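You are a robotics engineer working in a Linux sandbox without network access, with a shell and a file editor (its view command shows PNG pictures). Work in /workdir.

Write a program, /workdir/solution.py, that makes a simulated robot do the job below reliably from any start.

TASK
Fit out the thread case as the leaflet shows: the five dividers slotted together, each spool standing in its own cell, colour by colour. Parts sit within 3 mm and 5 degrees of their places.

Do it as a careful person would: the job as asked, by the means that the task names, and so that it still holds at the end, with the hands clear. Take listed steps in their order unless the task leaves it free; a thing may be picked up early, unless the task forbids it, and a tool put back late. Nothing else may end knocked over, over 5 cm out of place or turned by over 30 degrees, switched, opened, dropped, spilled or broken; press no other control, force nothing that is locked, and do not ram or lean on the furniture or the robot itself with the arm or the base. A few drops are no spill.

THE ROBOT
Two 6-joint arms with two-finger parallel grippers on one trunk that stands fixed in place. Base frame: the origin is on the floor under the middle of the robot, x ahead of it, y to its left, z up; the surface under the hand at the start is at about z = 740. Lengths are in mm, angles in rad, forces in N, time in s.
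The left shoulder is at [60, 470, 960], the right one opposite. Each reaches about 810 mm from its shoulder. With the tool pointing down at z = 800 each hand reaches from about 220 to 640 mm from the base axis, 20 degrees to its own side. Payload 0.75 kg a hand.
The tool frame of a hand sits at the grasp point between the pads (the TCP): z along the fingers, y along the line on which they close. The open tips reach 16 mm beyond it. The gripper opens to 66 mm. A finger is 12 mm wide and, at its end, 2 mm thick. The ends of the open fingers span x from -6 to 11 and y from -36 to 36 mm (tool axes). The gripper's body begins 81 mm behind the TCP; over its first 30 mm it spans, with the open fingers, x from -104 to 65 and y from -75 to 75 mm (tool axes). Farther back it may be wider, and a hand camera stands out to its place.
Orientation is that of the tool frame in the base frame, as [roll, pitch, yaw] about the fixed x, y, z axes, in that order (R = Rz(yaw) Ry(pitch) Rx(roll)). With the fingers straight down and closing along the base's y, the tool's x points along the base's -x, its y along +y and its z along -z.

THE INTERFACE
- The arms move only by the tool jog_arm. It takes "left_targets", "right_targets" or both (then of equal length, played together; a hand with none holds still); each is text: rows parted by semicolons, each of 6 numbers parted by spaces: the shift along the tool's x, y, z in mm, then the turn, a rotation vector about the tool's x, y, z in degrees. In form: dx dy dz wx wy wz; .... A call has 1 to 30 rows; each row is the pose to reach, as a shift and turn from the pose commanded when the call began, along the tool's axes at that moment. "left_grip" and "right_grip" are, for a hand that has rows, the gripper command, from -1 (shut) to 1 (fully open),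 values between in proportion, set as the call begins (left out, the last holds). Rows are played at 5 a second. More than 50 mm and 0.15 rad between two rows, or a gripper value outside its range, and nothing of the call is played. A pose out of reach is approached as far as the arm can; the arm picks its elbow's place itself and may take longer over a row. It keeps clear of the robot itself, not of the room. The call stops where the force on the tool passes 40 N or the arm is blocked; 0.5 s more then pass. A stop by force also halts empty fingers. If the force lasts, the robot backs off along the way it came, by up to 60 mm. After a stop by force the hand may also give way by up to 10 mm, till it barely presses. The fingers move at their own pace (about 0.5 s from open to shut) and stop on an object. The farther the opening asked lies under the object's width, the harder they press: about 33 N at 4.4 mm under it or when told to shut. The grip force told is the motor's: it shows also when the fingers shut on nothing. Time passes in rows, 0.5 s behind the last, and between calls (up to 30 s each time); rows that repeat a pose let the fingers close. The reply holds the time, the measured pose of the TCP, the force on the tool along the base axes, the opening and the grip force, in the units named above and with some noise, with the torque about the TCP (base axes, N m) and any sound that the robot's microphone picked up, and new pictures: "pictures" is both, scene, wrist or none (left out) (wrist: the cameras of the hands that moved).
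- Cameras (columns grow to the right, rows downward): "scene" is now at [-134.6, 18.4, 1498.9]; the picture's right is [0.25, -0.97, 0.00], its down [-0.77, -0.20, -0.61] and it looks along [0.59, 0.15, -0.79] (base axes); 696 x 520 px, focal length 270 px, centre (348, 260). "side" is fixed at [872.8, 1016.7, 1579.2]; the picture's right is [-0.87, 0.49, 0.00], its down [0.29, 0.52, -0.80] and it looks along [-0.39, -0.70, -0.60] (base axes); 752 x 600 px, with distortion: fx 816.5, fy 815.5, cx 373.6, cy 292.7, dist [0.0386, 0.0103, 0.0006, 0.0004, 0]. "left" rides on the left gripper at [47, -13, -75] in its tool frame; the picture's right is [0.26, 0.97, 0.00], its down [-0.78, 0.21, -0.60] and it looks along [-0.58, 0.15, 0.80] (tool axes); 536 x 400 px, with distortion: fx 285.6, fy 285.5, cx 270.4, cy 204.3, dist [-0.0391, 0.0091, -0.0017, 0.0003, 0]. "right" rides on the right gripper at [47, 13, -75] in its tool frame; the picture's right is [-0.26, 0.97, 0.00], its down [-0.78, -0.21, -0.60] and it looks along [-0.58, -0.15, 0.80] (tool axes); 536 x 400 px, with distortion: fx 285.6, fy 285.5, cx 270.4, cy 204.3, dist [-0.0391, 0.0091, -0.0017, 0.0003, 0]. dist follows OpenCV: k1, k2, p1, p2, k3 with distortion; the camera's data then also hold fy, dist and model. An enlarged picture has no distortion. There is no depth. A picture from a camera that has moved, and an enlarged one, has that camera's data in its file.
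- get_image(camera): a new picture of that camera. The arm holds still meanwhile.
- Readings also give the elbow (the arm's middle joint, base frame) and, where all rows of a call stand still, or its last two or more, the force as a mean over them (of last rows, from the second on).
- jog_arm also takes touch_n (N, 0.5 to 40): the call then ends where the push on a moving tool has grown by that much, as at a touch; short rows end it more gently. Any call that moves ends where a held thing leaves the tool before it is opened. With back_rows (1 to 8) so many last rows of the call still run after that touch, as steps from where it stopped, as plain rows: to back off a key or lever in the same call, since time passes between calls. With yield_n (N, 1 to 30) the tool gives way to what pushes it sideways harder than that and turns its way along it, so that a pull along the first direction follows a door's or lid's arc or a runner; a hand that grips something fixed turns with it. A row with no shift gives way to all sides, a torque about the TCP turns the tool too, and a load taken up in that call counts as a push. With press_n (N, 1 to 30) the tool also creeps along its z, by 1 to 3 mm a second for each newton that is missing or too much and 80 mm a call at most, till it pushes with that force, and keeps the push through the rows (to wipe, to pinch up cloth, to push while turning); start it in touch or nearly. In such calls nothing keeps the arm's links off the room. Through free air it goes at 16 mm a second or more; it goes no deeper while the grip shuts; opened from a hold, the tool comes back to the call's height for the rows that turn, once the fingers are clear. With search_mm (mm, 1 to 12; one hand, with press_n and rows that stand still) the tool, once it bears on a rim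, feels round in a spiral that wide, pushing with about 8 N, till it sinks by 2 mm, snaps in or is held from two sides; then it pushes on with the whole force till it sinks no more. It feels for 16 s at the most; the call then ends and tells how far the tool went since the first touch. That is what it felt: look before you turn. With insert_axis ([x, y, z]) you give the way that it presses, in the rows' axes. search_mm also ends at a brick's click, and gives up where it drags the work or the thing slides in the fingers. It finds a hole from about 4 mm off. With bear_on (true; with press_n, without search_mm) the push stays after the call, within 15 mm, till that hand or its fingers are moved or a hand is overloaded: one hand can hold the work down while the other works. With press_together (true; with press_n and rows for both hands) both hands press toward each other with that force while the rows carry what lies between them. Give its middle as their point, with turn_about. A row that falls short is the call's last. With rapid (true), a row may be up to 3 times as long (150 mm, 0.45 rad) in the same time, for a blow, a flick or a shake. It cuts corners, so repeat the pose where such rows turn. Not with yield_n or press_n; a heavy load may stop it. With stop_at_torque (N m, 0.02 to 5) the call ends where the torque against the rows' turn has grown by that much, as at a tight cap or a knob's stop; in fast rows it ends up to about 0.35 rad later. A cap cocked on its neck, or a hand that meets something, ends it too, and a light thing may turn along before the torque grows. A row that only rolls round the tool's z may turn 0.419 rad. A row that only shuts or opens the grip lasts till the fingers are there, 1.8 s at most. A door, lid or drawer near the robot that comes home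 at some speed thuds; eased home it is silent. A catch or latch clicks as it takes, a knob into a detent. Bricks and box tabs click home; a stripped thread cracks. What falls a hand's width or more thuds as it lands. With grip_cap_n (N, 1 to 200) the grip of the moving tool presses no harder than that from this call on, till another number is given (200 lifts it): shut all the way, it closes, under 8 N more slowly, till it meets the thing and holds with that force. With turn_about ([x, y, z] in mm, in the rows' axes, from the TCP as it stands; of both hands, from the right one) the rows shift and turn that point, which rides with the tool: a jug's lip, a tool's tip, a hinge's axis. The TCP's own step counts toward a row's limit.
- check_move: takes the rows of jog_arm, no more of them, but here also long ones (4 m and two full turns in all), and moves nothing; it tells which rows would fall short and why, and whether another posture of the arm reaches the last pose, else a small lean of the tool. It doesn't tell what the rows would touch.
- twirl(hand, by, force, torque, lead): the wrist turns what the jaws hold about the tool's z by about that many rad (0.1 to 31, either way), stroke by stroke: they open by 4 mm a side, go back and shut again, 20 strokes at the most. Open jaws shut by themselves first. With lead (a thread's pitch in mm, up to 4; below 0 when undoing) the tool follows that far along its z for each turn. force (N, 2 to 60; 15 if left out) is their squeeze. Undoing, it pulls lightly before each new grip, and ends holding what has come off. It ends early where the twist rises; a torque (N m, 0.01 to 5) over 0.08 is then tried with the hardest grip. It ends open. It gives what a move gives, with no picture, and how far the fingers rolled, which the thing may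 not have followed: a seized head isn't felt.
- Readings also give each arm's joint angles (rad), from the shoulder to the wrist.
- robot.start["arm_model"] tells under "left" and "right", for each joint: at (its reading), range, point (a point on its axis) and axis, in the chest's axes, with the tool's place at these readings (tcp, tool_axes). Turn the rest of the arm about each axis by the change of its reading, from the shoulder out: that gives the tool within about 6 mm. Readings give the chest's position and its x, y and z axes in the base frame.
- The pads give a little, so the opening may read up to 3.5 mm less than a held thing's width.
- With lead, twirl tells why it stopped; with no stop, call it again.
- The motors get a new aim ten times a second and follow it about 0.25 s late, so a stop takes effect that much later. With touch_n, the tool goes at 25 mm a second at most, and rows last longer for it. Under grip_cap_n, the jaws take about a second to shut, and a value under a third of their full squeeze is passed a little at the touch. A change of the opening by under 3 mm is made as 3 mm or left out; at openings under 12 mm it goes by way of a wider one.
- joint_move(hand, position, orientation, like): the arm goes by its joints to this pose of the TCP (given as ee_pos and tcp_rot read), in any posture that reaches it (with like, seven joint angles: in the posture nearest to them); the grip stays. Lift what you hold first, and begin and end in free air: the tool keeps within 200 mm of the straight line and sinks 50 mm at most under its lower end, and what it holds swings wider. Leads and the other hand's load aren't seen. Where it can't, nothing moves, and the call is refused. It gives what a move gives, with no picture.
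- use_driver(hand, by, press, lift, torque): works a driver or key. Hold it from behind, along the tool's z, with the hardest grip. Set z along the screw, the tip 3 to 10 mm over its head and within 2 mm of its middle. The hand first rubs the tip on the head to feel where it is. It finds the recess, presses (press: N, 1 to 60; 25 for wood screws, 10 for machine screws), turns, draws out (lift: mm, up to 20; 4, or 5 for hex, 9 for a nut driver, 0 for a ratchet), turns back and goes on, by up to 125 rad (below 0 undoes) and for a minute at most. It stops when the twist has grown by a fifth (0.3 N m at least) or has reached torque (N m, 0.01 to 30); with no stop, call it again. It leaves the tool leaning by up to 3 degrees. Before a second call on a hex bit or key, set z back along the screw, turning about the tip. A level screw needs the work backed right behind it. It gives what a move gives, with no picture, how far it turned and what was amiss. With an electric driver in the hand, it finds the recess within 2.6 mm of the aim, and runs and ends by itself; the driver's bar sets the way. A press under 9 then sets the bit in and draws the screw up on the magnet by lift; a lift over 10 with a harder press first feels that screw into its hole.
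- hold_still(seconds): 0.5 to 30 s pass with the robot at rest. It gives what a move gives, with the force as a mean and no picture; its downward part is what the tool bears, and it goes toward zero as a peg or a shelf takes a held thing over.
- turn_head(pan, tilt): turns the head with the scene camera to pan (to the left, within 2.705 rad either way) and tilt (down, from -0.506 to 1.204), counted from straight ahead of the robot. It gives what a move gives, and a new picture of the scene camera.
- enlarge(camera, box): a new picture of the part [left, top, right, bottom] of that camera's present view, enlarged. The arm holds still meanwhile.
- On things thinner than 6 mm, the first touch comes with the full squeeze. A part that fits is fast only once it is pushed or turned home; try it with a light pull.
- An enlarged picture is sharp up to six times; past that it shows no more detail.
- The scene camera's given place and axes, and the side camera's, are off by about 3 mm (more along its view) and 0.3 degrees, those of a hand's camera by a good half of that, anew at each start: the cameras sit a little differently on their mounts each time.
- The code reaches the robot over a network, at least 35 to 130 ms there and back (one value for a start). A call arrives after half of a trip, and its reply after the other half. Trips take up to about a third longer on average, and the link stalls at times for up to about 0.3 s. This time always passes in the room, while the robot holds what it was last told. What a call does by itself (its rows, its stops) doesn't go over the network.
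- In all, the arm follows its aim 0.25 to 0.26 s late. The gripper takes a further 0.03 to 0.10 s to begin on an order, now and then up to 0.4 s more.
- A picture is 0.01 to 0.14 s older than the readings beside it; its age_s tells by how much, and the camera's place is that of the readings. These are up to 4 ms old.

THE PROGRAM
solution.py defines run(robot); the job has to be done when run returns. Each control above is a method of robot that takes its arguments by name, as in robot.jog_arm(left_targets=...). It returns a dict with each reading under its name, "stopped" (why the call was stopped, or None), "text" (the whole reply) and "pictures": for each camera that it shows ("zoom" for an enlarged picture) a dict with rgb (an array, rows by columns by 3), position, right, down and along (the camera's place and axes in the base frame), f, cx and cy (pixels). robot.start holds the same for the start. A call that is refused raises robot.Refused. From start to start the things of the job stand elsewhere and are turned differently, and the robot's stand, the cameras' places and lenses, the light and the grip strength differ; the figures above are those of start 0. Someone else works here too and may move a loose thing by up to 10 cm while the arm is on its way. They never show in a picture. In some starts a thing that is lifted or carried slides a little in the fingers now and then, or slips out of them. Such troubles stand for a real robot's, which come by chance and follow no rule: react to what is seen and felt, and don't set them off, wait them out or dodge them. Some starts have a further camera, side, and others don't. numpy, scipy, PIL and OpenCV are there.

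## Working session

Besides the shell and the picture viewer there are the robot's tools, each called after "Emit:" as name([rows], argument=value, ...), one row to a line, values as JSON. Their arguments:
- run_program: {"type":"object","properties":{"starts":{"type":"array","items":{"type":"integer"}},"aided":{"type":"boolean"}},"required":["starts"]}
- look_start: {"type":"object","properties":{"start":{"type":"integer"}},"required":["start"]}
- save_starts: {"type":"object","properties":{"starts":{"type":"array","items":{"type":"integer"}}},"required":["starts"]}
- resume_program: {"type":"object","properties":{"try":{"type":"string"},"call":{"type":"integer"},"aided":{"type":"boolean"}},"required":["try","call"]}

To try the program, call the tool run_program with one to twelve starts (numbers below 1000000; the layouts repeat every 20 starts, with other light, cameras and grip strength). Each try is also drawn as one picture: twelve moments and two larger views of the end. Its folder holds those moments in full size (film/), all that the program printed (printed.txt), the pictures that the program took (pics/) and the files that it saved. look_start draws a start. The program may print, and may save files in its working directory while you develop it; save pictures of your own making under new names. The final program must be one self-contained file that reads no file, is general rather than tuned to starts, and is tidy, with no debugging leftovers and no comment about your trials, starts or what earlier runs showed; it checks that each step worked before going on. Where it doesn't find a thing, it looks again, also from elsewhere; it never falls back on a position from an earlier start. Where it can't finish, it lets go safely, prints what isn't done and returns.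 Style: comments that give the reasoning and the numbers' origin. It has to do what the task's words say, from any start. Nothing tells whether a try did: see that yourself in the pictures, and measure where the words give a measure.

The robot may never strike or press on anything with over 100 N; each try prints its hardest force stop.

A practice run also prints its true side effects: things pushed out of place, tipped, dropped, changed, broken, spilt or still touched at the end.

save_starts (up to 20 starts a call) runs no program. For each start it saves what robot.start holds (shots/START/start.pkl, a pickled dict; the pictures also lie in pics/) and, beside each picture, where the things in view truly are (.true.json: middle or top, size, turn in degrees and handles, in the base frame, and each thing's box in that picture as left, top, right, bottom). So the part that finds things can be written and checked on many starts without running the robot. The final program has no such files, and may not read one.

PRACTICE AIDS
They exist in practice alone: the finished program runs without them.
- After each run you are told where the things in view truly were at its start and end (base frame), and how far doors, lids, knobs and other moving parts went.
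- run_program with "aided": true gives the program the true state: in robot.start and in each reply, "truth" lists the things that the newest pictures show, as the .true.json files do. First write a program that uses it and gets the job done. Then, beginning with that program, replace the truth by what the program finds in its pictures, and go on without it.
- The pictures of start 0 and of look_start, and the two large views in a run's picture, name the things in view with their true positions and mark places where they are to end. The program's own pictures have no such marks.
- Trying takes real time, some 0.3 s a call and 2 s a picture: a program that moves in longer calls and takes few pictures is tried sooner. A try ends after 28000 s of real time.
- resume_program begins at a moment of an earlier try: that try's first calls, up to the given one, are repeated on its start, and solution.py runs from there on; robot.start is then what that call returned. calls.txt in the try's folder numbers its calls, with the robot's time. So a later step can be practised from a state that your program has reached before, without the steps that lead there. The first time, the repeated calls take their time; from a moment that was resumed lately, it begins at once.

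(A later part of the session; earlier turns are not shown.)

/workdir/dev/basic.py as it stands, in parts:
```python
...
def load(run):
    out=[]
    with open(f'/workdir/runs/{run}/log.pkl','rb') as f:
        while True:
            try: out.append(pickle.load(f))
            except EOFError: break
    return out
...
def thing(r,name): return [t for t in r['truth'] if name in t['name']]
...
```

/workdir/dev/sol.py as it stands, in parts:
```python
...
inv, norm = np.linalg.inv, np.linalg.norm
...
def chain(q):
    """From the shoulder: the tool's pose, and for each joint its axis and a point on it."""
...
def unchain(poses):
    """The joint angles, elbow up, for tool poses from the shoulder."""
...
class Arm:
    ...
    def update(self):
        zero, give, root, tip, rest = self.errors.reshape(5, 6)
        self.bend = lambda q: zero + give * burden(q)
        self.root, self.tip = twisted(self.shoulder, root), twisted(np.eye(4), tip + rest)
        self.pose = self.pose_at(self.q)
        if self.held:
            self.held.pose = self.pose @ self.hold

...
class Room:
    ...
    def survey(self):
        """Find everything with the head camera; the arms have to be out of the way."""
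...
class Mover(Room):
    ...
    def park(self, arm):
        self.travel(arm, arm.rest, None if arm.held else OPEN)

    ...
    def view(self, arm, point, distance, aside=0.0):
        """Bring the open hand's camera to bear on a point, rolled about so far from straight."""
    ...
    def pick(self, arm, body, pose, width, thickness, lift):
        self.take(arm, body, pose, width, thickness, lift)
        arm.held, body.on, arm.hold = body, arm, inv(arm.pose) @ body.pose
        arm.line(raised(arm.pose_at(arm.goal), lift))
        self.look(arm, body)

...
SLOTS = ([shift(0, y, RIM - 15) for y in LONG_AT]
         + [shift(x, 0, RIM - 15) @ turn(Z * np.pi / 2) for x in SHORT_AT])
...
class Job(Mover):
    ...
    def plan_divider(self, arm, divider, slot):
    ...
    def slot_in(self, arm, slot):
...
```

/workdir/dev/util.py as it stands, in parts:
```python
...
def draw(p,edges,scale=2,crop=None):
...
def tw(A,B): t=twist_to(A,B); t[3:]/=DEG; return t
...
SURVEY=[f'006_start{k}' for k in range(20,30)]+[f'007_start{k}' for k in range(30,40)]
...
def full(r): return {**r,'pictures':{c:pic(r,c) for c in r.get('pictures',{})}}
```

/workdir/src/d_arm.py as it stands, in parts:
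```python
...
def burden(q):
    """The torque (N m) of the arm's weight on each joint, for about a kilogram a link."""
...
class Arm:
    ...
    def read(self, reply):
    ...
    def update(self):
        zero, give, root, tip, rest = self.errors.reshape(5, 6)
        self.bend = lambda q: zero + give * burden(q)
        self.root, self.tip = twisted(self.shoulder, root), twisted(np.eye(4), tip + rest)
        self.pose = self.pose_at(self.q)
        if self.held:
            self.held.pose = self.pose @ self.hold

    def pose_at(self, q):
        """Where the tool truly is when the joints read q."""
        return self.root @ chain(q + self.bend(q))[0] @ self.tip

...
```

```bash
cd /workdir && cut -c1-220 runs/009_start19/trace.txt; cat dev/util.py; cat dev/basic.py | head -60; cat build.sh sheet.py
```

```text
[10 t=0] surveyed 6.001404367
[14 t=0]   look l reach 44 w 0.87/588 h 0.77/435 case 0.84/276 0.76/416 moved [-4.5  4.5  1.1  0.3  0.2  1.6]
[17 t=0]   look l reach 13 w 0.82/720 h 0.80/1051 rack 0.72/314 0.59/325 moved [ 2.4  1.3 -0.5 -0.6 -0.4 -0. ]
[17 t=0] plan 0.6545107624602235
[20 t=0]   look l reach 8 w 0.95/393 h 0.78/925 long divider 0.97/91 0.95/152 moved [-1.2 -0.3 -1.4 -0.  -0.   0.1]
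[26 t=0]   look l reach 6 w 0.95/403 h 0.78/910 long divider 0.97/99 0.95/131 moved [-0.2  0.   0.2  0.1 -0.1  0. ]
[31 t=0]   look l reach 6 w 0.92/322 h 0.79/867 long divider 0.94/101 0.96/92 moved [-0.7  0.2  0.2  0.1 -0.1  0. ]
[35 t=0]   look l reach 6 w 0.83/264 h 0.78/874 long divider 0.93/42 0.98/121 moved [ 0.7  0.3  0.5  0.2 -0.1 -0. ]
[38 t=0]   look l reach 8 w 0.82/223 h 0.76/488 case 0.76/148 0.73/368 long divider 0.93/70 0.82/103 moved [-1.   0.4 -0.2  0.1 -0.   0.3]
[38 t=0] hover [-12.4   1.2  17.4 -11.3   1.1  38.9] dq [ -1.  12. -12.   0.  -3.   1.] w 3.0 hold [25.7  1.9 15.3] [  -0.1   -0.7 -179.7]
[42 t=0]   look l reach 6 w 0.81/214 h 0.77/484 case 0.75/142 0.74/368 long divider 0.93/70 0.83/100 moved [-0.3 -0.  -0.1  0.  -0.   0. ]
[42 t=0] over [-9.6  2.5  5.3 -8.4  2.  27.8] dq [-2. -1.  2. -4. -3. -4.] w 3.0 hold [25.9  1.8 14.8] [  -0.1   -0.6 -179.8]
[49 t=0]   look l reach 6 w 0.80/188 h 0.77/478 case 0.73/119 0.76/369 long divider 0.92/69 0.79/93 moved [-0.5 -0.2 -0.2  0.   0.   0.1]
[49 t=0] in [-10.8   0.2  -5.   -9.5  -0.1  18.5] dq [ 1. -3. -3. -0. -2.  0.] w 3.0 hold [26.1  1.7 14.3] [  -0.1   -0.7 -179.9]
[52 t=0]   look l reach 6 w 0.81/193 h 0.80/485 case 0.75/123 0.77/373 long divider 0.93/70 0.84/95 moved [-0.2  0.2  0.   0.1 -0.   0. ]
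[52 t=0] push [-5.4  0.6 -7.6 -3.4 -0.2 21.4] dq [  2.   0. -10.   1. -15.  -3.] w 3.0 hold [26.   1.7 14.4] [  -0.1   -0.2 -179.9]
[55 t=0]   look l reach 6 w 0.79/183 h 0.81/495 case 0.72/116 0.80/378 long divider 0.89/67 0.77/85 moved [-0.2  0.1  0.1  0.   0.   0. ]
[55 t=0] push [-0.4  0.9 -7.5  0.8  0.9 15.2] dq [  0.   6. -10.  -2.  -4.  -2.] w 3.0 hold [26.2  1.7 14.3] [  -0.2   -0.4 -179.9]
[58 t=0]   look l reach 6 w 0.77/170 h 0.80/495 case 0.71/103 0.80/383 long divider 0.87/67 0.73/92 moved [-0.3 -0.2 -0.   0.1 -0.1  0. ]
[58 t=0] lower [ -2.    0.9 -16.7  -1.3   1.3   0.5] dq [ 0.  1. -9. -3. -2.  4.] w 3.0 hold [25.9  1.7 15.9] [  -0.1    4.2 -179.9]
[61 t=0]   look l reach 6 w 0.72/162 h 0.77/483 case 0.66/99 0.77/371 long divider 0.82/63 0.73/92 moved [-0.3 -0.1 -0.   0.1 -0.1 -0. ]
[61 t=0] lower [ -3.    0.7 -19.1  -2.2  -0.1  -0.6] dq [  2.   1.  -5.  -2. -12.  -1.] w 3.0 hold [25.5  1.8 17.8] [  -0.1    8.8 -179.9]
[64 t=0]   look l reach 6 w 0.74/174 h 0.76/474 case 0.69/109 0.75/370 long divider 0.81/65 0.71/84 moved [-0.1 -0.1  0.   0.1 -0.1  0.1]
[64 t=0] lower [ -1.7   0.6 -20.2  -0.8  -0.8  -0.7] dq [  3.   5. -12.  -3.  -1.   1.] w 3.0 hold [25.   1.7 20.2] [   0.1   14.2 -179.8]
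[64 t=0] Traceback (most recent call last):
  File "solution.py", line 13, in run
    J.pick(a,d,plan[1],20,4,50); J.slot_in(a,plan[2])
                                 ~~~~~~~~~^^^^^^^^^^^
  File "/workdir/dev/sol.py", line 1288, in slot_in
    arm.trace([tool(0, -9 - 19 * r, 0, aside=(s, s)) for r, s in zip(ramp, sway)], free=False)
    ~~~~~~~~~^^^^^^^^^^^^^^^^^^^^^^^^^^^^^^^^^^^^^^^^^^^^^^^^^^^^^^^^^^^^^^^^^^^^^^^^^^^^^^^^^
  File "/workdir/dev/sol.py", line 837, in trace
    raise Trouble(f"the {self.side} arm cannot reach that far")
sol.Trouble: the left arm cannot reach that far

[64 t=0] cpu 10.984527963 real 89.99305963516235
import os; os.environ['OPENBLAS_NUM_THREADS']='1'
import sys; sys.path[:0]=['/workdir/dev','/workdir']
import basic, sol, time, pickle
from basic import load,pic,meas,Kin,joints,case_T,thing
from sol import *
from sheet import sheet
from plot import plot
np.set_printoptions(precision=2,suppress=True,linewidth=200)
def draw(p,edges,scale=2,crop=None):
    im=p.rgb[...,::-1].copy(); im=255*(im/255)**.75; im[p.hidden>0]=im[p.hidden>0]*.6+(70,0,0)
    im=cv2.resize(im.astype(np.uint8),None,fx=scale,fy=scale,interpolation=cv2.INTER_CUBIC)
    for e in edges:
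        if e.picture is not p or not e.count: continue
        px=p.project(carry(e.body.pose,e.local))[0]
        for u,m,c in zip(px,getattr(e,'met',np.ones(e.count,bool)),e.crease):
            cv2.circle(im,tuple(int(v*16) for v in (u+.5)*scale-.5),20,((255,255,0) if c else (0,255,0)) if m else (0,0,255),-1,cv2.LINE_AA,4)
    if crop is not None: im=im[int(crop[1]*scale):int(crop[3]*scale),int(crop[0]*scale):int(crop[2]*scale)]
    return im
def tw(A,B): t=twist_to(A,B); t[3:]/=DEG; return t
def hide_fingers(p,tool,w):
    for s in(-1,1):
        for rings in (((17.5,6.5,3),(-46,22,27)),((-43,27,26),(-52,31,27),(-62,30,30),(-70,25,40))):
            p.hide(carry(tool,[(sx*x,s*(w/2+y),z) for z,x,t in rings for sx in(-1,1) for y in(-1.5,t)]))
def edge_resid(fits,fold=(1,1,0),minn=25,name=None,reach=1.9):
    """mean 3D offset of each class of box edges"""
    from collections import defaultdict
    D=defaultdict(list)
    for p,body,bodies in fits:
        e=Edges(p,body,bodies,reach,3)
        if not e.count: continue
        J=e.slopes([Freedom([body],body.pose,1,0)]); k=(e.weight*np.exp(-.5*(e.place/e.reach[:,None])**2)).argmax(1); i=np.arange(e.count)
        vals=[np.unique(np.round(np.r_[body.shape.low[:,a],body.shape.high[:,a]].astype(float),2)) for a in range(3)]
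        for l,j,s,w,c in zip(e.local,J,e.place[i,k],e.weight[i,k],e.crease):
            if w<.15: continue
            ax=abs(j).argmin(); sg=np.where(np.array(fold)>0,np.sign(l)+(l==0),1)
            key=tuple('*' if a==ax else round(float(l[a]*sg[a]),1) for a in range(3))
            D[key].append(np.r_[j*sg,s,c])
    for key in sorted(D,key=str):
        A=np.array(D[key])
        if len(A)<minn: continue
        w=np.ones(len(A))
        for it in range(8):
            H=(A[:,:3].T*w)@A[:,:3]+np.eye(3)*3; x=np.linalg.solve(H,(A[:,:3].T*w)@A[:,3]); r=A[:,3]-A[:,:3]@x; w=1/(1+(r/.7)**2)
        print(key,len(A),'crease %.1f'%A[:,4].mean(),'off',x,'mad px %.2f'%np.median(abs(r)))
def grav(K,q):
    A,J=K.fk(q,True); ax=J[3:].T; tau=np.zeros(6); B=np.eye(4); pts=[]
    for j in range(6):
        pts.append(B[:3,:3]@K.pt[j]+B[:3,3]); R=basic.rv(K.ax[j]*(q[j]-K.at[j])); B=B@basic.T(R,K.pt[j]-R@K.pt[j])
    for m,P,last in ((1.3,pts[2],2),(1.0,pts[4],3),(.9,A[:3,3]-110*A[:3,2],5)):
        for j in range(last): tau[j]+=np.cross(P-pts[j],[0,0,-9.81*m/1000])@ax[j]
    return tau
SURVEY=[f'006_start{k}' for k in range(20,30)]+[f'007_start{k}' for k in range(30,40)]
def gam(im): return (255*(np.clip(im[...,::-1],0,255)/255)**.75).astype(np.uint8)
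COL='red orange yellow green teal blue purple pink brown white grey black'.split()
import types
def full(r): return {**r,'pictures':{c:pic(r,c) for c in r.get('pictures',{})}}
import numpy as np, pickle, time, cv2
from scipy.spatial.transform import Rotation as Rot
class Rec:
    def __init__(s,robot):
        s._r=robot; s.start=robot.start; s.Refused=robot.Refused; s._f=open('log.pkl','wb'); s.n=0
        s._dump('start',{},robot.start,0)
    def _dump(s,name,kw,r,dt):
        d={k:v for k,v in r.items() if k!='pictures'}
        d['pictures']={c:{k:(v if k!='rgb' else cv2.imencode('.png',v,[cv2.IMWRITE_PNG_COMPRESSION,1])[1]) for k,v in p.items()} for c,p in r.get('pictures',{}).items()}
        pickle.dump((s.n,name,kw,d,dt),s._f); s._f.flush()
    def note(s,**kw):
        pickle.dump((s.n,'note',kw,{},0),s._f); s._f.flush()
    def __getattr__(s,name):
        def f(**kw):
            t=time.time()
            try: r=getattr(s._r,name)(**kw)
            except s.Refused as e:
                s.n+=1; s._dump(name,kw,{'refused':str(e)},time.time()-t); raise
            s.n+=1; s._dump(name,kw,r,time.time()-t); s.last=r; return r
        return f
def load(run):
    out=[]
    with open(f'/workdir/runs/{run}/log.pkl','rb') as f:
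        while True:
            try: out.append(pickle.load(f))
            except EOFError: break
    return out
def T(R=np.eye(3),p=(0,0,0)):
    M=np.eye(4); M[:3,:3]=R; M[:3,3]=p; return M
def rv(v): return Rot.from_rotvec(v).as_matrix()
def Rz(d): return rv([0,0,np.radians(d)])
def Ry(d): return rv([0,np.radians(d),0])
def Rx(d): return rv([np.radians(d),0,0])
DOWN=np.diag([-1.,1,-1])
def meas(r,h): return T(Rot.from_euler('xyz',r[h+'_tcp_rot']).as_matrix(),r[h+'_ee_pos'])
inv=np.linalg.inv
class Arm:
    def __init__(s,robot,h): s.r=robot; s.h=h; s.cmd=meas(robot.start,h); s.last=robot.start
    def jm(s,P):
        s.last=s.r.joint_move(hand=s.h,position=[float(x) for x in P[:3,3]],orientation=[float(x) for x in Rot.from_matrix(P[:3,:3]).as_euler('xyz')]); s.cmd=P.copy(); return s.last
    def rows(s,Ps,grip=None,**kw):
        I=inv(s.cmd); rows=[]
        for P in Ps:
            D=I@P; rows.append(' '.join('%.3f'%x for x in np.r_[D[:3,3],Rot.from_matrix(D[:3,:3]).as_rotvec(degrees=True)]))
        kw[s.h+'_targets']='; '.join(rows)
        if grip is not None: kw[s.h+'_grip']=float(np.clip(grip/33-1,-1,1))
        s.last=s.r.jog_arm(**kw); s.cmd=Ps[-1].copy(); return s.last
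    def go(s,P,step=30,hold=0,**kw):
        d=P[:3,3]-s.cmd[:3,3]; w=Rot.from_matrix(P[:3,:3]@s.cmd[:3,:3].T).as_rotvec()
        n=int(max(1,np.ceil(np.linalg.norm(d)/step),np.ceil(np.linalg.norm(w)/0.14)))
        Ps=[T(rv(w*k/n)@s.cmd[:3,:3],s.cmd[:3,3]+d*k/n) for k in range(1,n+1)]+[P]*hold
        return s.rows(Ps,**kw)
    @property
    def m(s): return meas(s.last,s.h)
def thing(r,name): return [t for t in r['truth'] if name in t['name']]
def case_T(r):
    t=thing(r,'case')[0]; R=Rz(t['yaw']); return T(R,np.array(t['centre'])+R@[0,9,-21])
class Kin:
    def __init__(s,start,h):
        m=start['arm_model'][h]; J=[0,1,3,4,5,6]
#!/bin/sh
cd /workdir; cat src/*.py > dev/sol.py
import cv2,numpy as np,sys
def sheet(files,cols,out,scale=1.0,label=True):
    ims=[cv2.imread(f) if isinstance(f,str) else f for f in files]
    h=max(i.shape[0] for i in ims);w=max(i.shape[1] for i in ims)
    rows=(len(ims)+cols-1)//cols
    S=np.zeros((rows*h,cols*w,3),np.uint8)
    for k,i in enumerate(ims):
        r,c=divmod(k,cols);S[r*h:r*h+i.shape[0],c*w:c*w+i.shape[1]]=i
        if label and isinstance(files[k],str): cv2.putText(S,files[k][-32:],(c*w+3,r*h+14),0,0.45,(0,255,255),1)
    if scale!=1: S=cv2.resize(S,None,fx=scale,fy=scale,interpolation=cv2.INTER_AREA if scale<1 else cv2.INTER_CUBIC)
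    cv2.imwrite(out,S)
if __name__=='__main__':
    sheet(sys.argv[4:],int(sys.argv[2]),sys.argv[1],float(sys.argv[3]))
```

```bash
cd /workdir && rm -f v/*.png && python sheet.py v/a.png 1 1 runs/009_start19/looks/0055.jpg runs/009_start19/looks/0061.jpg runs/009_start1/looks/0170.jpg
```

```text
(no output)
```

View /workdir/v/a.png

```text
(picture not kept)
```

```bash
cd /workdir && python - <<'E'
import re
p='src/d_arm.py'; s=open(p).read()
s=s.replace('''        zero, give, root, tip, rest = self.errors.reshape(5, 6)
        self.bend = lambda q: zero + give * burden(q)
''','''        self.zero, self.give, root, tip, rest = self.errors.reshape(5, 6)
''').replace('''    def pose_at(self, q):''','''    def bend(self, q):
        return self.zero + self.give * burden(q)

    def pose_at(self, q):''')
open(p,'w').write(s)
E
./build.sh
cat > dev/t_replay.py <<'E'
from util import *
class Stub:
    class Refused(Exception): pass
    def __init__(s,run): s.L=load(run); s.start=full(s.L[0][3]); s.n=0
    def __getattr__(s,name):
        def f(**kw):
            s.n+=1; assert s.L[s.n][1]==name,(s.n,name); return full(s.L[s.n][3])
        return f
import io
def snap(o,r):
    f=io.BytesIO(); P=pickle.Pickler(f)
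    class P(pickle.Pickler):
        def persistent_id(s,x): return 'r' if x is r else 'big' if isinstance(x,np.ndarray) and x.size>100000 else None
    P(f).dump(o); return f.getvalue()
run=sys.argv[1]; r=Stub(run); out=open(f'/workdir/runs/{run}/states.pkl','wb')
sol.LOG=lambda *a:None
class J2(Job):
    def look(s,arm,*w):
        pickle.dump((r.n,'look',snap((s.__dict__,(arm,*w),{}),r)),out); out.flush(); super().look(arm,*w)
        if arm.held and r.n<45: print(r.n,arm.hold[:3,3])
J=J2(r)
try:
    for a in J.arms: J.park(a)
    J.survey()
    a=J.left
    for b,s in ((J.case,.6),(J.rack,-.6)): J.view(a,b.middle,260,s); J.look(a,b)
    for d,slot in zip(J.dividers,SLOTS):
        plan=J.plan_divider(a,d,slot)
        J.pick(a,d,plan[1],20,4,50); J.slot_in(a,plan[2])
except Trouble as e: print(e)
for d in J.dividers: print(tw(inv(J.case.pose)@d.pose,np.eye(4)))
E
cd dev; python t_replay.py 009_start19 & python t_replay.py 009_start1; wait
```

```text
35 [26.04  1.58 13.6 ]
38 [25.72  1.88 15.31]
42 [25.91  1.82 14.78]
the left arm cannot reach that far
[  0.1  -26.19  46.51   0.29   5.25   0.35]
[ 145.82 -213.89   22.39   -0.93   -0.31   34.79]
[ 207.89 -302.28   23.14   -0.33   -0.1    34.73]
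[ 187.14 -272.91   22.67    0.08    0.02   34.74]
[ 166.51 -243.34   22.48   -0.07   -0.07   34.77]
29 [25.99 -0.54  9.84]
32 [25.73 -0.42 10.9 ]
35 [25.69 -0.4  11.  ]
38 [25.48 -0.33 11.64]
41 [25.34 -0.25 12.14]
44 [25.25 -0.3  12.32]
the left hand is not where it was expected
[ -1.47 -26.38  26.47  -0.52   0.06 179.85]
[ -0.75  26.09  25.86  -0.13   0.05 179.91]
[-52.93   0.43  26.01  -0.73  -0.71  89.91]
[-0.27 -0.14 28.71 -0.1   0.28 90.11]
[-56.59 311.45  22.72  -0.2   -0.26 176.93]
```

```bash
cd /workdir && cat > dev/redo.py <<'E'
"""Redo a recorded step (look, survey) offline with the present code."""
from util import *
import io
class Stub:
    class Refused(Exception): pass
    def __init__(s,run): s.L=[l for l in load(run) if l[1]!='note']; s.n=0; s.off=s.L[0][0]
    @property
    def start(s): return full(s.L[0][3])
    def __getattr__(s,name):
        def f(**kw):
            s.n+=1; l=s.L[s.n-s.off]; assert l[1]==name,(s.n,name,l[1]); return full(l[3])
        return f
def states(run):
    out=[]
    with open(f'/workdir/runs/{run}/states.pkl','rb') as f:
        while True:
            try: out.append(pickle.load(f))
            except EOFError: return out
def unsnap(b,r):
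    class U(pickle.Unpickler):
        def persistent_load(s,k): return r if k=='r' else None
    return U(io.BytesIO(b)).load()
FITS=[]
class Fit2(sol.Fit):
    def __init__(s,looks,bodies,freedoms,reach,*a,**k):
        super().__init__(looks,bodies,freedoms,reach,*a,**k); s.looks,s.freedoms,s.reach0=looks,freedoms,reach; FITS.append(s); del FITS[:-3]
sol.Fit=Fit2
def restore(st,r,cls=None):
    d,a,k=unsnap(st[2],r); J=(cls or Job).__new__(cls or Job); J.__dict__.update(d); r.n=st[0]; return J,a,k
def show(fit,scale=1.3):
    ims=[draw(p,fit.edges,scale*400/p.size[1]) for p,_ in fit.looks]; n=min(map(len,ims)); return np.hstack([i[:n] for i in ims])
E
cat > dev/t1.py <<'E'
from redo import *
sol.LOG=lambda *a:None
run='009_start1'; r=Stub(run); S=states(run)
J,a,k=restore(S[-1],r)
try: J.look(*a)
except Trouble as e: print(e)
fit=FITS[-1]; w=fit.looks[0][0]
for e in fit.edges:
    if e.picture is w and 'long' in e.body.name:
        for i in np.flatnonzero(~e.met&~e.crease)[::12]: print(e.pixels[i],e.local[i],e.place[i],e.weight[i],e.reach[i].round(1))
print(w.rgb[95:135:2,200].astype(int).T)
cv2.imwrite('../v/a.png',draw(w,fit.edges,2.5,(0,0,536,220)))
E
rm -f v/*.png; cd dev; python t1.py
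```

```text
the left hand is not where it was expected
[59.79 52.75] [57.6  2.  15. ] [0.05 0.   0.   0.  ] [0.05 0.   0.   0.  ] 4.3
[193.12  86.8 ] [25.38  2.   15.  ] [0.04 0.   0.   0.  ] [0.04 0.   0.   0.  ] 4.0
[250.16 101.66] [10.54  2.   15.  ] [0.14 0.   0.   0.  ] [0.05 0.   0.   0.  ] 3.8
[334.33 124.06] [-13.01   2.    15.  ] [0.04 0.   0.   0.  ] [0.04 0.   0.   0.  ] 3.7
[383.16 137.3 ] [-27.86   2.    15.  ] [0.11 0.   0.   0.  ] [0.04 0.   0.   0.  ] 3.6
[453.03 151.01] [-54.5    2.     9.38] [0.71 0.   0.   0.  ] [0.01 0.   0.   0.  ] 3.2
[488.23 166.32] [-63.79   2.    15.  ] [0.02 0.   0.   0.  ] [0.02 0.   0.   0.  ] 3.3
[[13 14 15 15 16 16 17 17 18 17 18 18 18 19 20 19 19 21 20 20]
 [12 13 14 14 15 14 16 15 17 17 17 17 18 18 18 18 18 20 19 18]
 [ 7  7  7  7  8  8 10  8 11 10 10 11 10 11 10 11 10 12 11 11]]
```

View /workdir/v/a.png

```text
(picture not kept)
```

```bash
cd /workdir && cat > dev/t1.py <<'E'
from redo import *
for run in ('009_start1','009_start19'):
    r=Stub(run); D=[]
    for st in states(run):
        J,a,k=restore(st,r); arm=a[0]; rep=r.L[st[0]][3]
        if 'left_wrist_force' not in rep: continue
        P,ax,pt=chain(arm.q); f=np.array(rep['left_wrist_force']); m=np.array(rep['left_torque'])
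        tau=np.cross(ax,P[:3,3]-pt)@f/1000+ax@m
        D.append(np.c_[tau,arm.q-unchain(inv(arm.shoulder)@arm.aim),burden(arm.q)])
    D=np.array(D)
    for j in range(6):
        A=np.c_[D[:,j,1],np.ones(len(D)),D[:,j,2]]; x=np.linalg.lstsq(A,D[:,j,0],rcond=None)[0]; print(j,x,'res %.3f of %.3f'%((A@x-D[:,j,0]).std(),D[:,j,0].std()))
E
cd dev; python t1.py
```

```text
0 [52.49  0.04  0.  ] res 0.253 of 0.341
1 [13.38 -1.51  0.12] res 0.379 of 0.444
2 [64.23 -1.38  0.19] res 0.446 of 0.703
3 [13.38 -0.04 -0.64] res 0.121 of 0.132
4 [ 5.41 -0.02  1.23] res 0.397 of 0.402
5 [2.54 0.   0.  ] res 0.029 of 0.032
0 [-6.52  0.11  0.  ] res 0.253 of 0.254
1 [19.17 -0.68  0.02] res 0.442 of 0.478
2 [60.65 -1.    0.11] res 0.526 of 0.682
3 [ 0.37  0.02 -0.51] res 0.078 of 0.083
4 [46.61 -0.   -1.03] res 0.382 of 0.441
5 [3.42 0.   0.  ] res 0.016 of 0.025
```

```bash
cd /workdir && cat > dev/t1.py <<'E'
from redo import *
for k in range(20):
    L=load(SURVEY[k]); T={}
    for l in L[:12]:
        for t in l[3].get('truth',[]): T.setdefault(t['name'],t)
    for l in L[12:]:
        for t in l[3].get('truth',[]): T.setdefault(t['name'],t)
    if k==0: print(list(T.values())[-1])
    s=[(n.split()[-1] if 'spool' not in n.split()[-1] else n,t['centre'],t.get('yaw')) for n,t in T.items() if 'spool' in n and (t['centre'][2]<775 or t['centre'][0]<235)]
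    if s: print(k,s)
E
cd dev; python t1.py; cat t_find.py | head -40
```

```text
{'name': 'cotton spool', 'centre': [434.0, -250.0, 778.0], 'size': [36.0, 36.0, 60.0], 'yaw': -90.0, 'tilt': 0, 'foot_top_z': [748.0, 808.0]}
from util import *
import types
for k in map(int,sys.argv[1:]):
    L=load(SURVEY[k]); r=L[0][3]; R=Room(types.SimpleNamespace(start=full(r)))
    for a in R.arms: a.read(L[3][3])
    P=[R.hide_arms(Picture(pic(L[n][3]),R.balance['scene'])) for n in (3,7,5,4,6)]
    t=time.time(); R.table=TopView(P[:1],8).table(); out=[]
    D=thing(r,'divider'); S=thing(r,'spool')
    truth={'case':case_T(r),'rack':shift(*np.mean([t['centre'] for t in D],0))@turn(Z*D[0]['yaw']*DEG),'board':shift(*(np.array(S[0]['centre'])+S[3]['centre'])/2)@turn(Z*(S[0]['yaw']+90)*DEG)}
    try: R.find_furniture(P[1:])
    except Trouble as e: print(k,e); continue
    for n in truth:
        e=tw(getattr(R,n).pose,truth[n]); out+=[np.r_[e[:2],(e[5]+90)%180-90].round()]
    t1=time.time()-t; R.find_spools(P[4:]); t2=time.time()-t
    print(k,*out,np.array([R.test(b,P[1:],2) for b in R.bodies[:4]]),round(t1,1),round(t2,1))
    print('    ',' '.join('-' if s.pose is None else '%.0f%s'%(100*R.test(s,P[4:],2),'L'*int(lean(s.pose)>1))+('/%.0f'%norm(s.middle-S[i]['centre']) if i<10 else '') for i,s in enumerate(R.spools)))
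```

```bash
cd /workdir && cat > dev/t1.py <<'E'
from redo import *
for k in range(20):
    L=load(SURVEY[k]); S=thing(L[0][3],'spool')
    s=[(COL[i],[int(x) for x in t['centre']],int(t.get('yaw',0))) for i,t in enumerate(S) if (t['centre'][2]<775 or t['centre'][0]<235)]
    if s: print(k,len(S),*s)
E
cd dev; python t1.py
```

```text
0 10 ('blue', [213, -159, 757], 89)
1 10 ('teal', [592, -270, 770], -63)
3 10 ('blue', [348, -94, 757], 7)
5 10 ('teal', [677, -249, 770], -46)
7 10 ('orange', [206, -491, 757], 87)
8 10 ('orange', [333, -503, 757], 4) ('teal', [691, -417, 770], 26)
9 10 ('yellow', [589, -293, 757], -94)
10 10 ('teal', [542, -314, 757], 103) ('blue', [216, -110, 757], -168)
11 10 ('teal', [676, -256, 770], -53)
12 10 ('teal', [663, -232, 770], -180)
13 10 ('orange', [220, -507, 757], 5) ('yellow', [539, -310, 757], 79) ('teal', [544, -384, 770], -89)
14 10 ('teal', [740, -302, 770], 7)
15 10 ('orange', [213, -367, 757], 81)
16 10 ('teal', [605, -352, 770], 4) ('blue', [215, -226, 778], -12)
17 10 ('blue', [224, -204, 778], -36)
18 10 ('yellow', [590, -165, 757], -95) ('teal', [698, -245, 770], 126)
19 10 ('teal', [567, -302, 770], 121) ('blue', [227, -176, 778], -169)
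```

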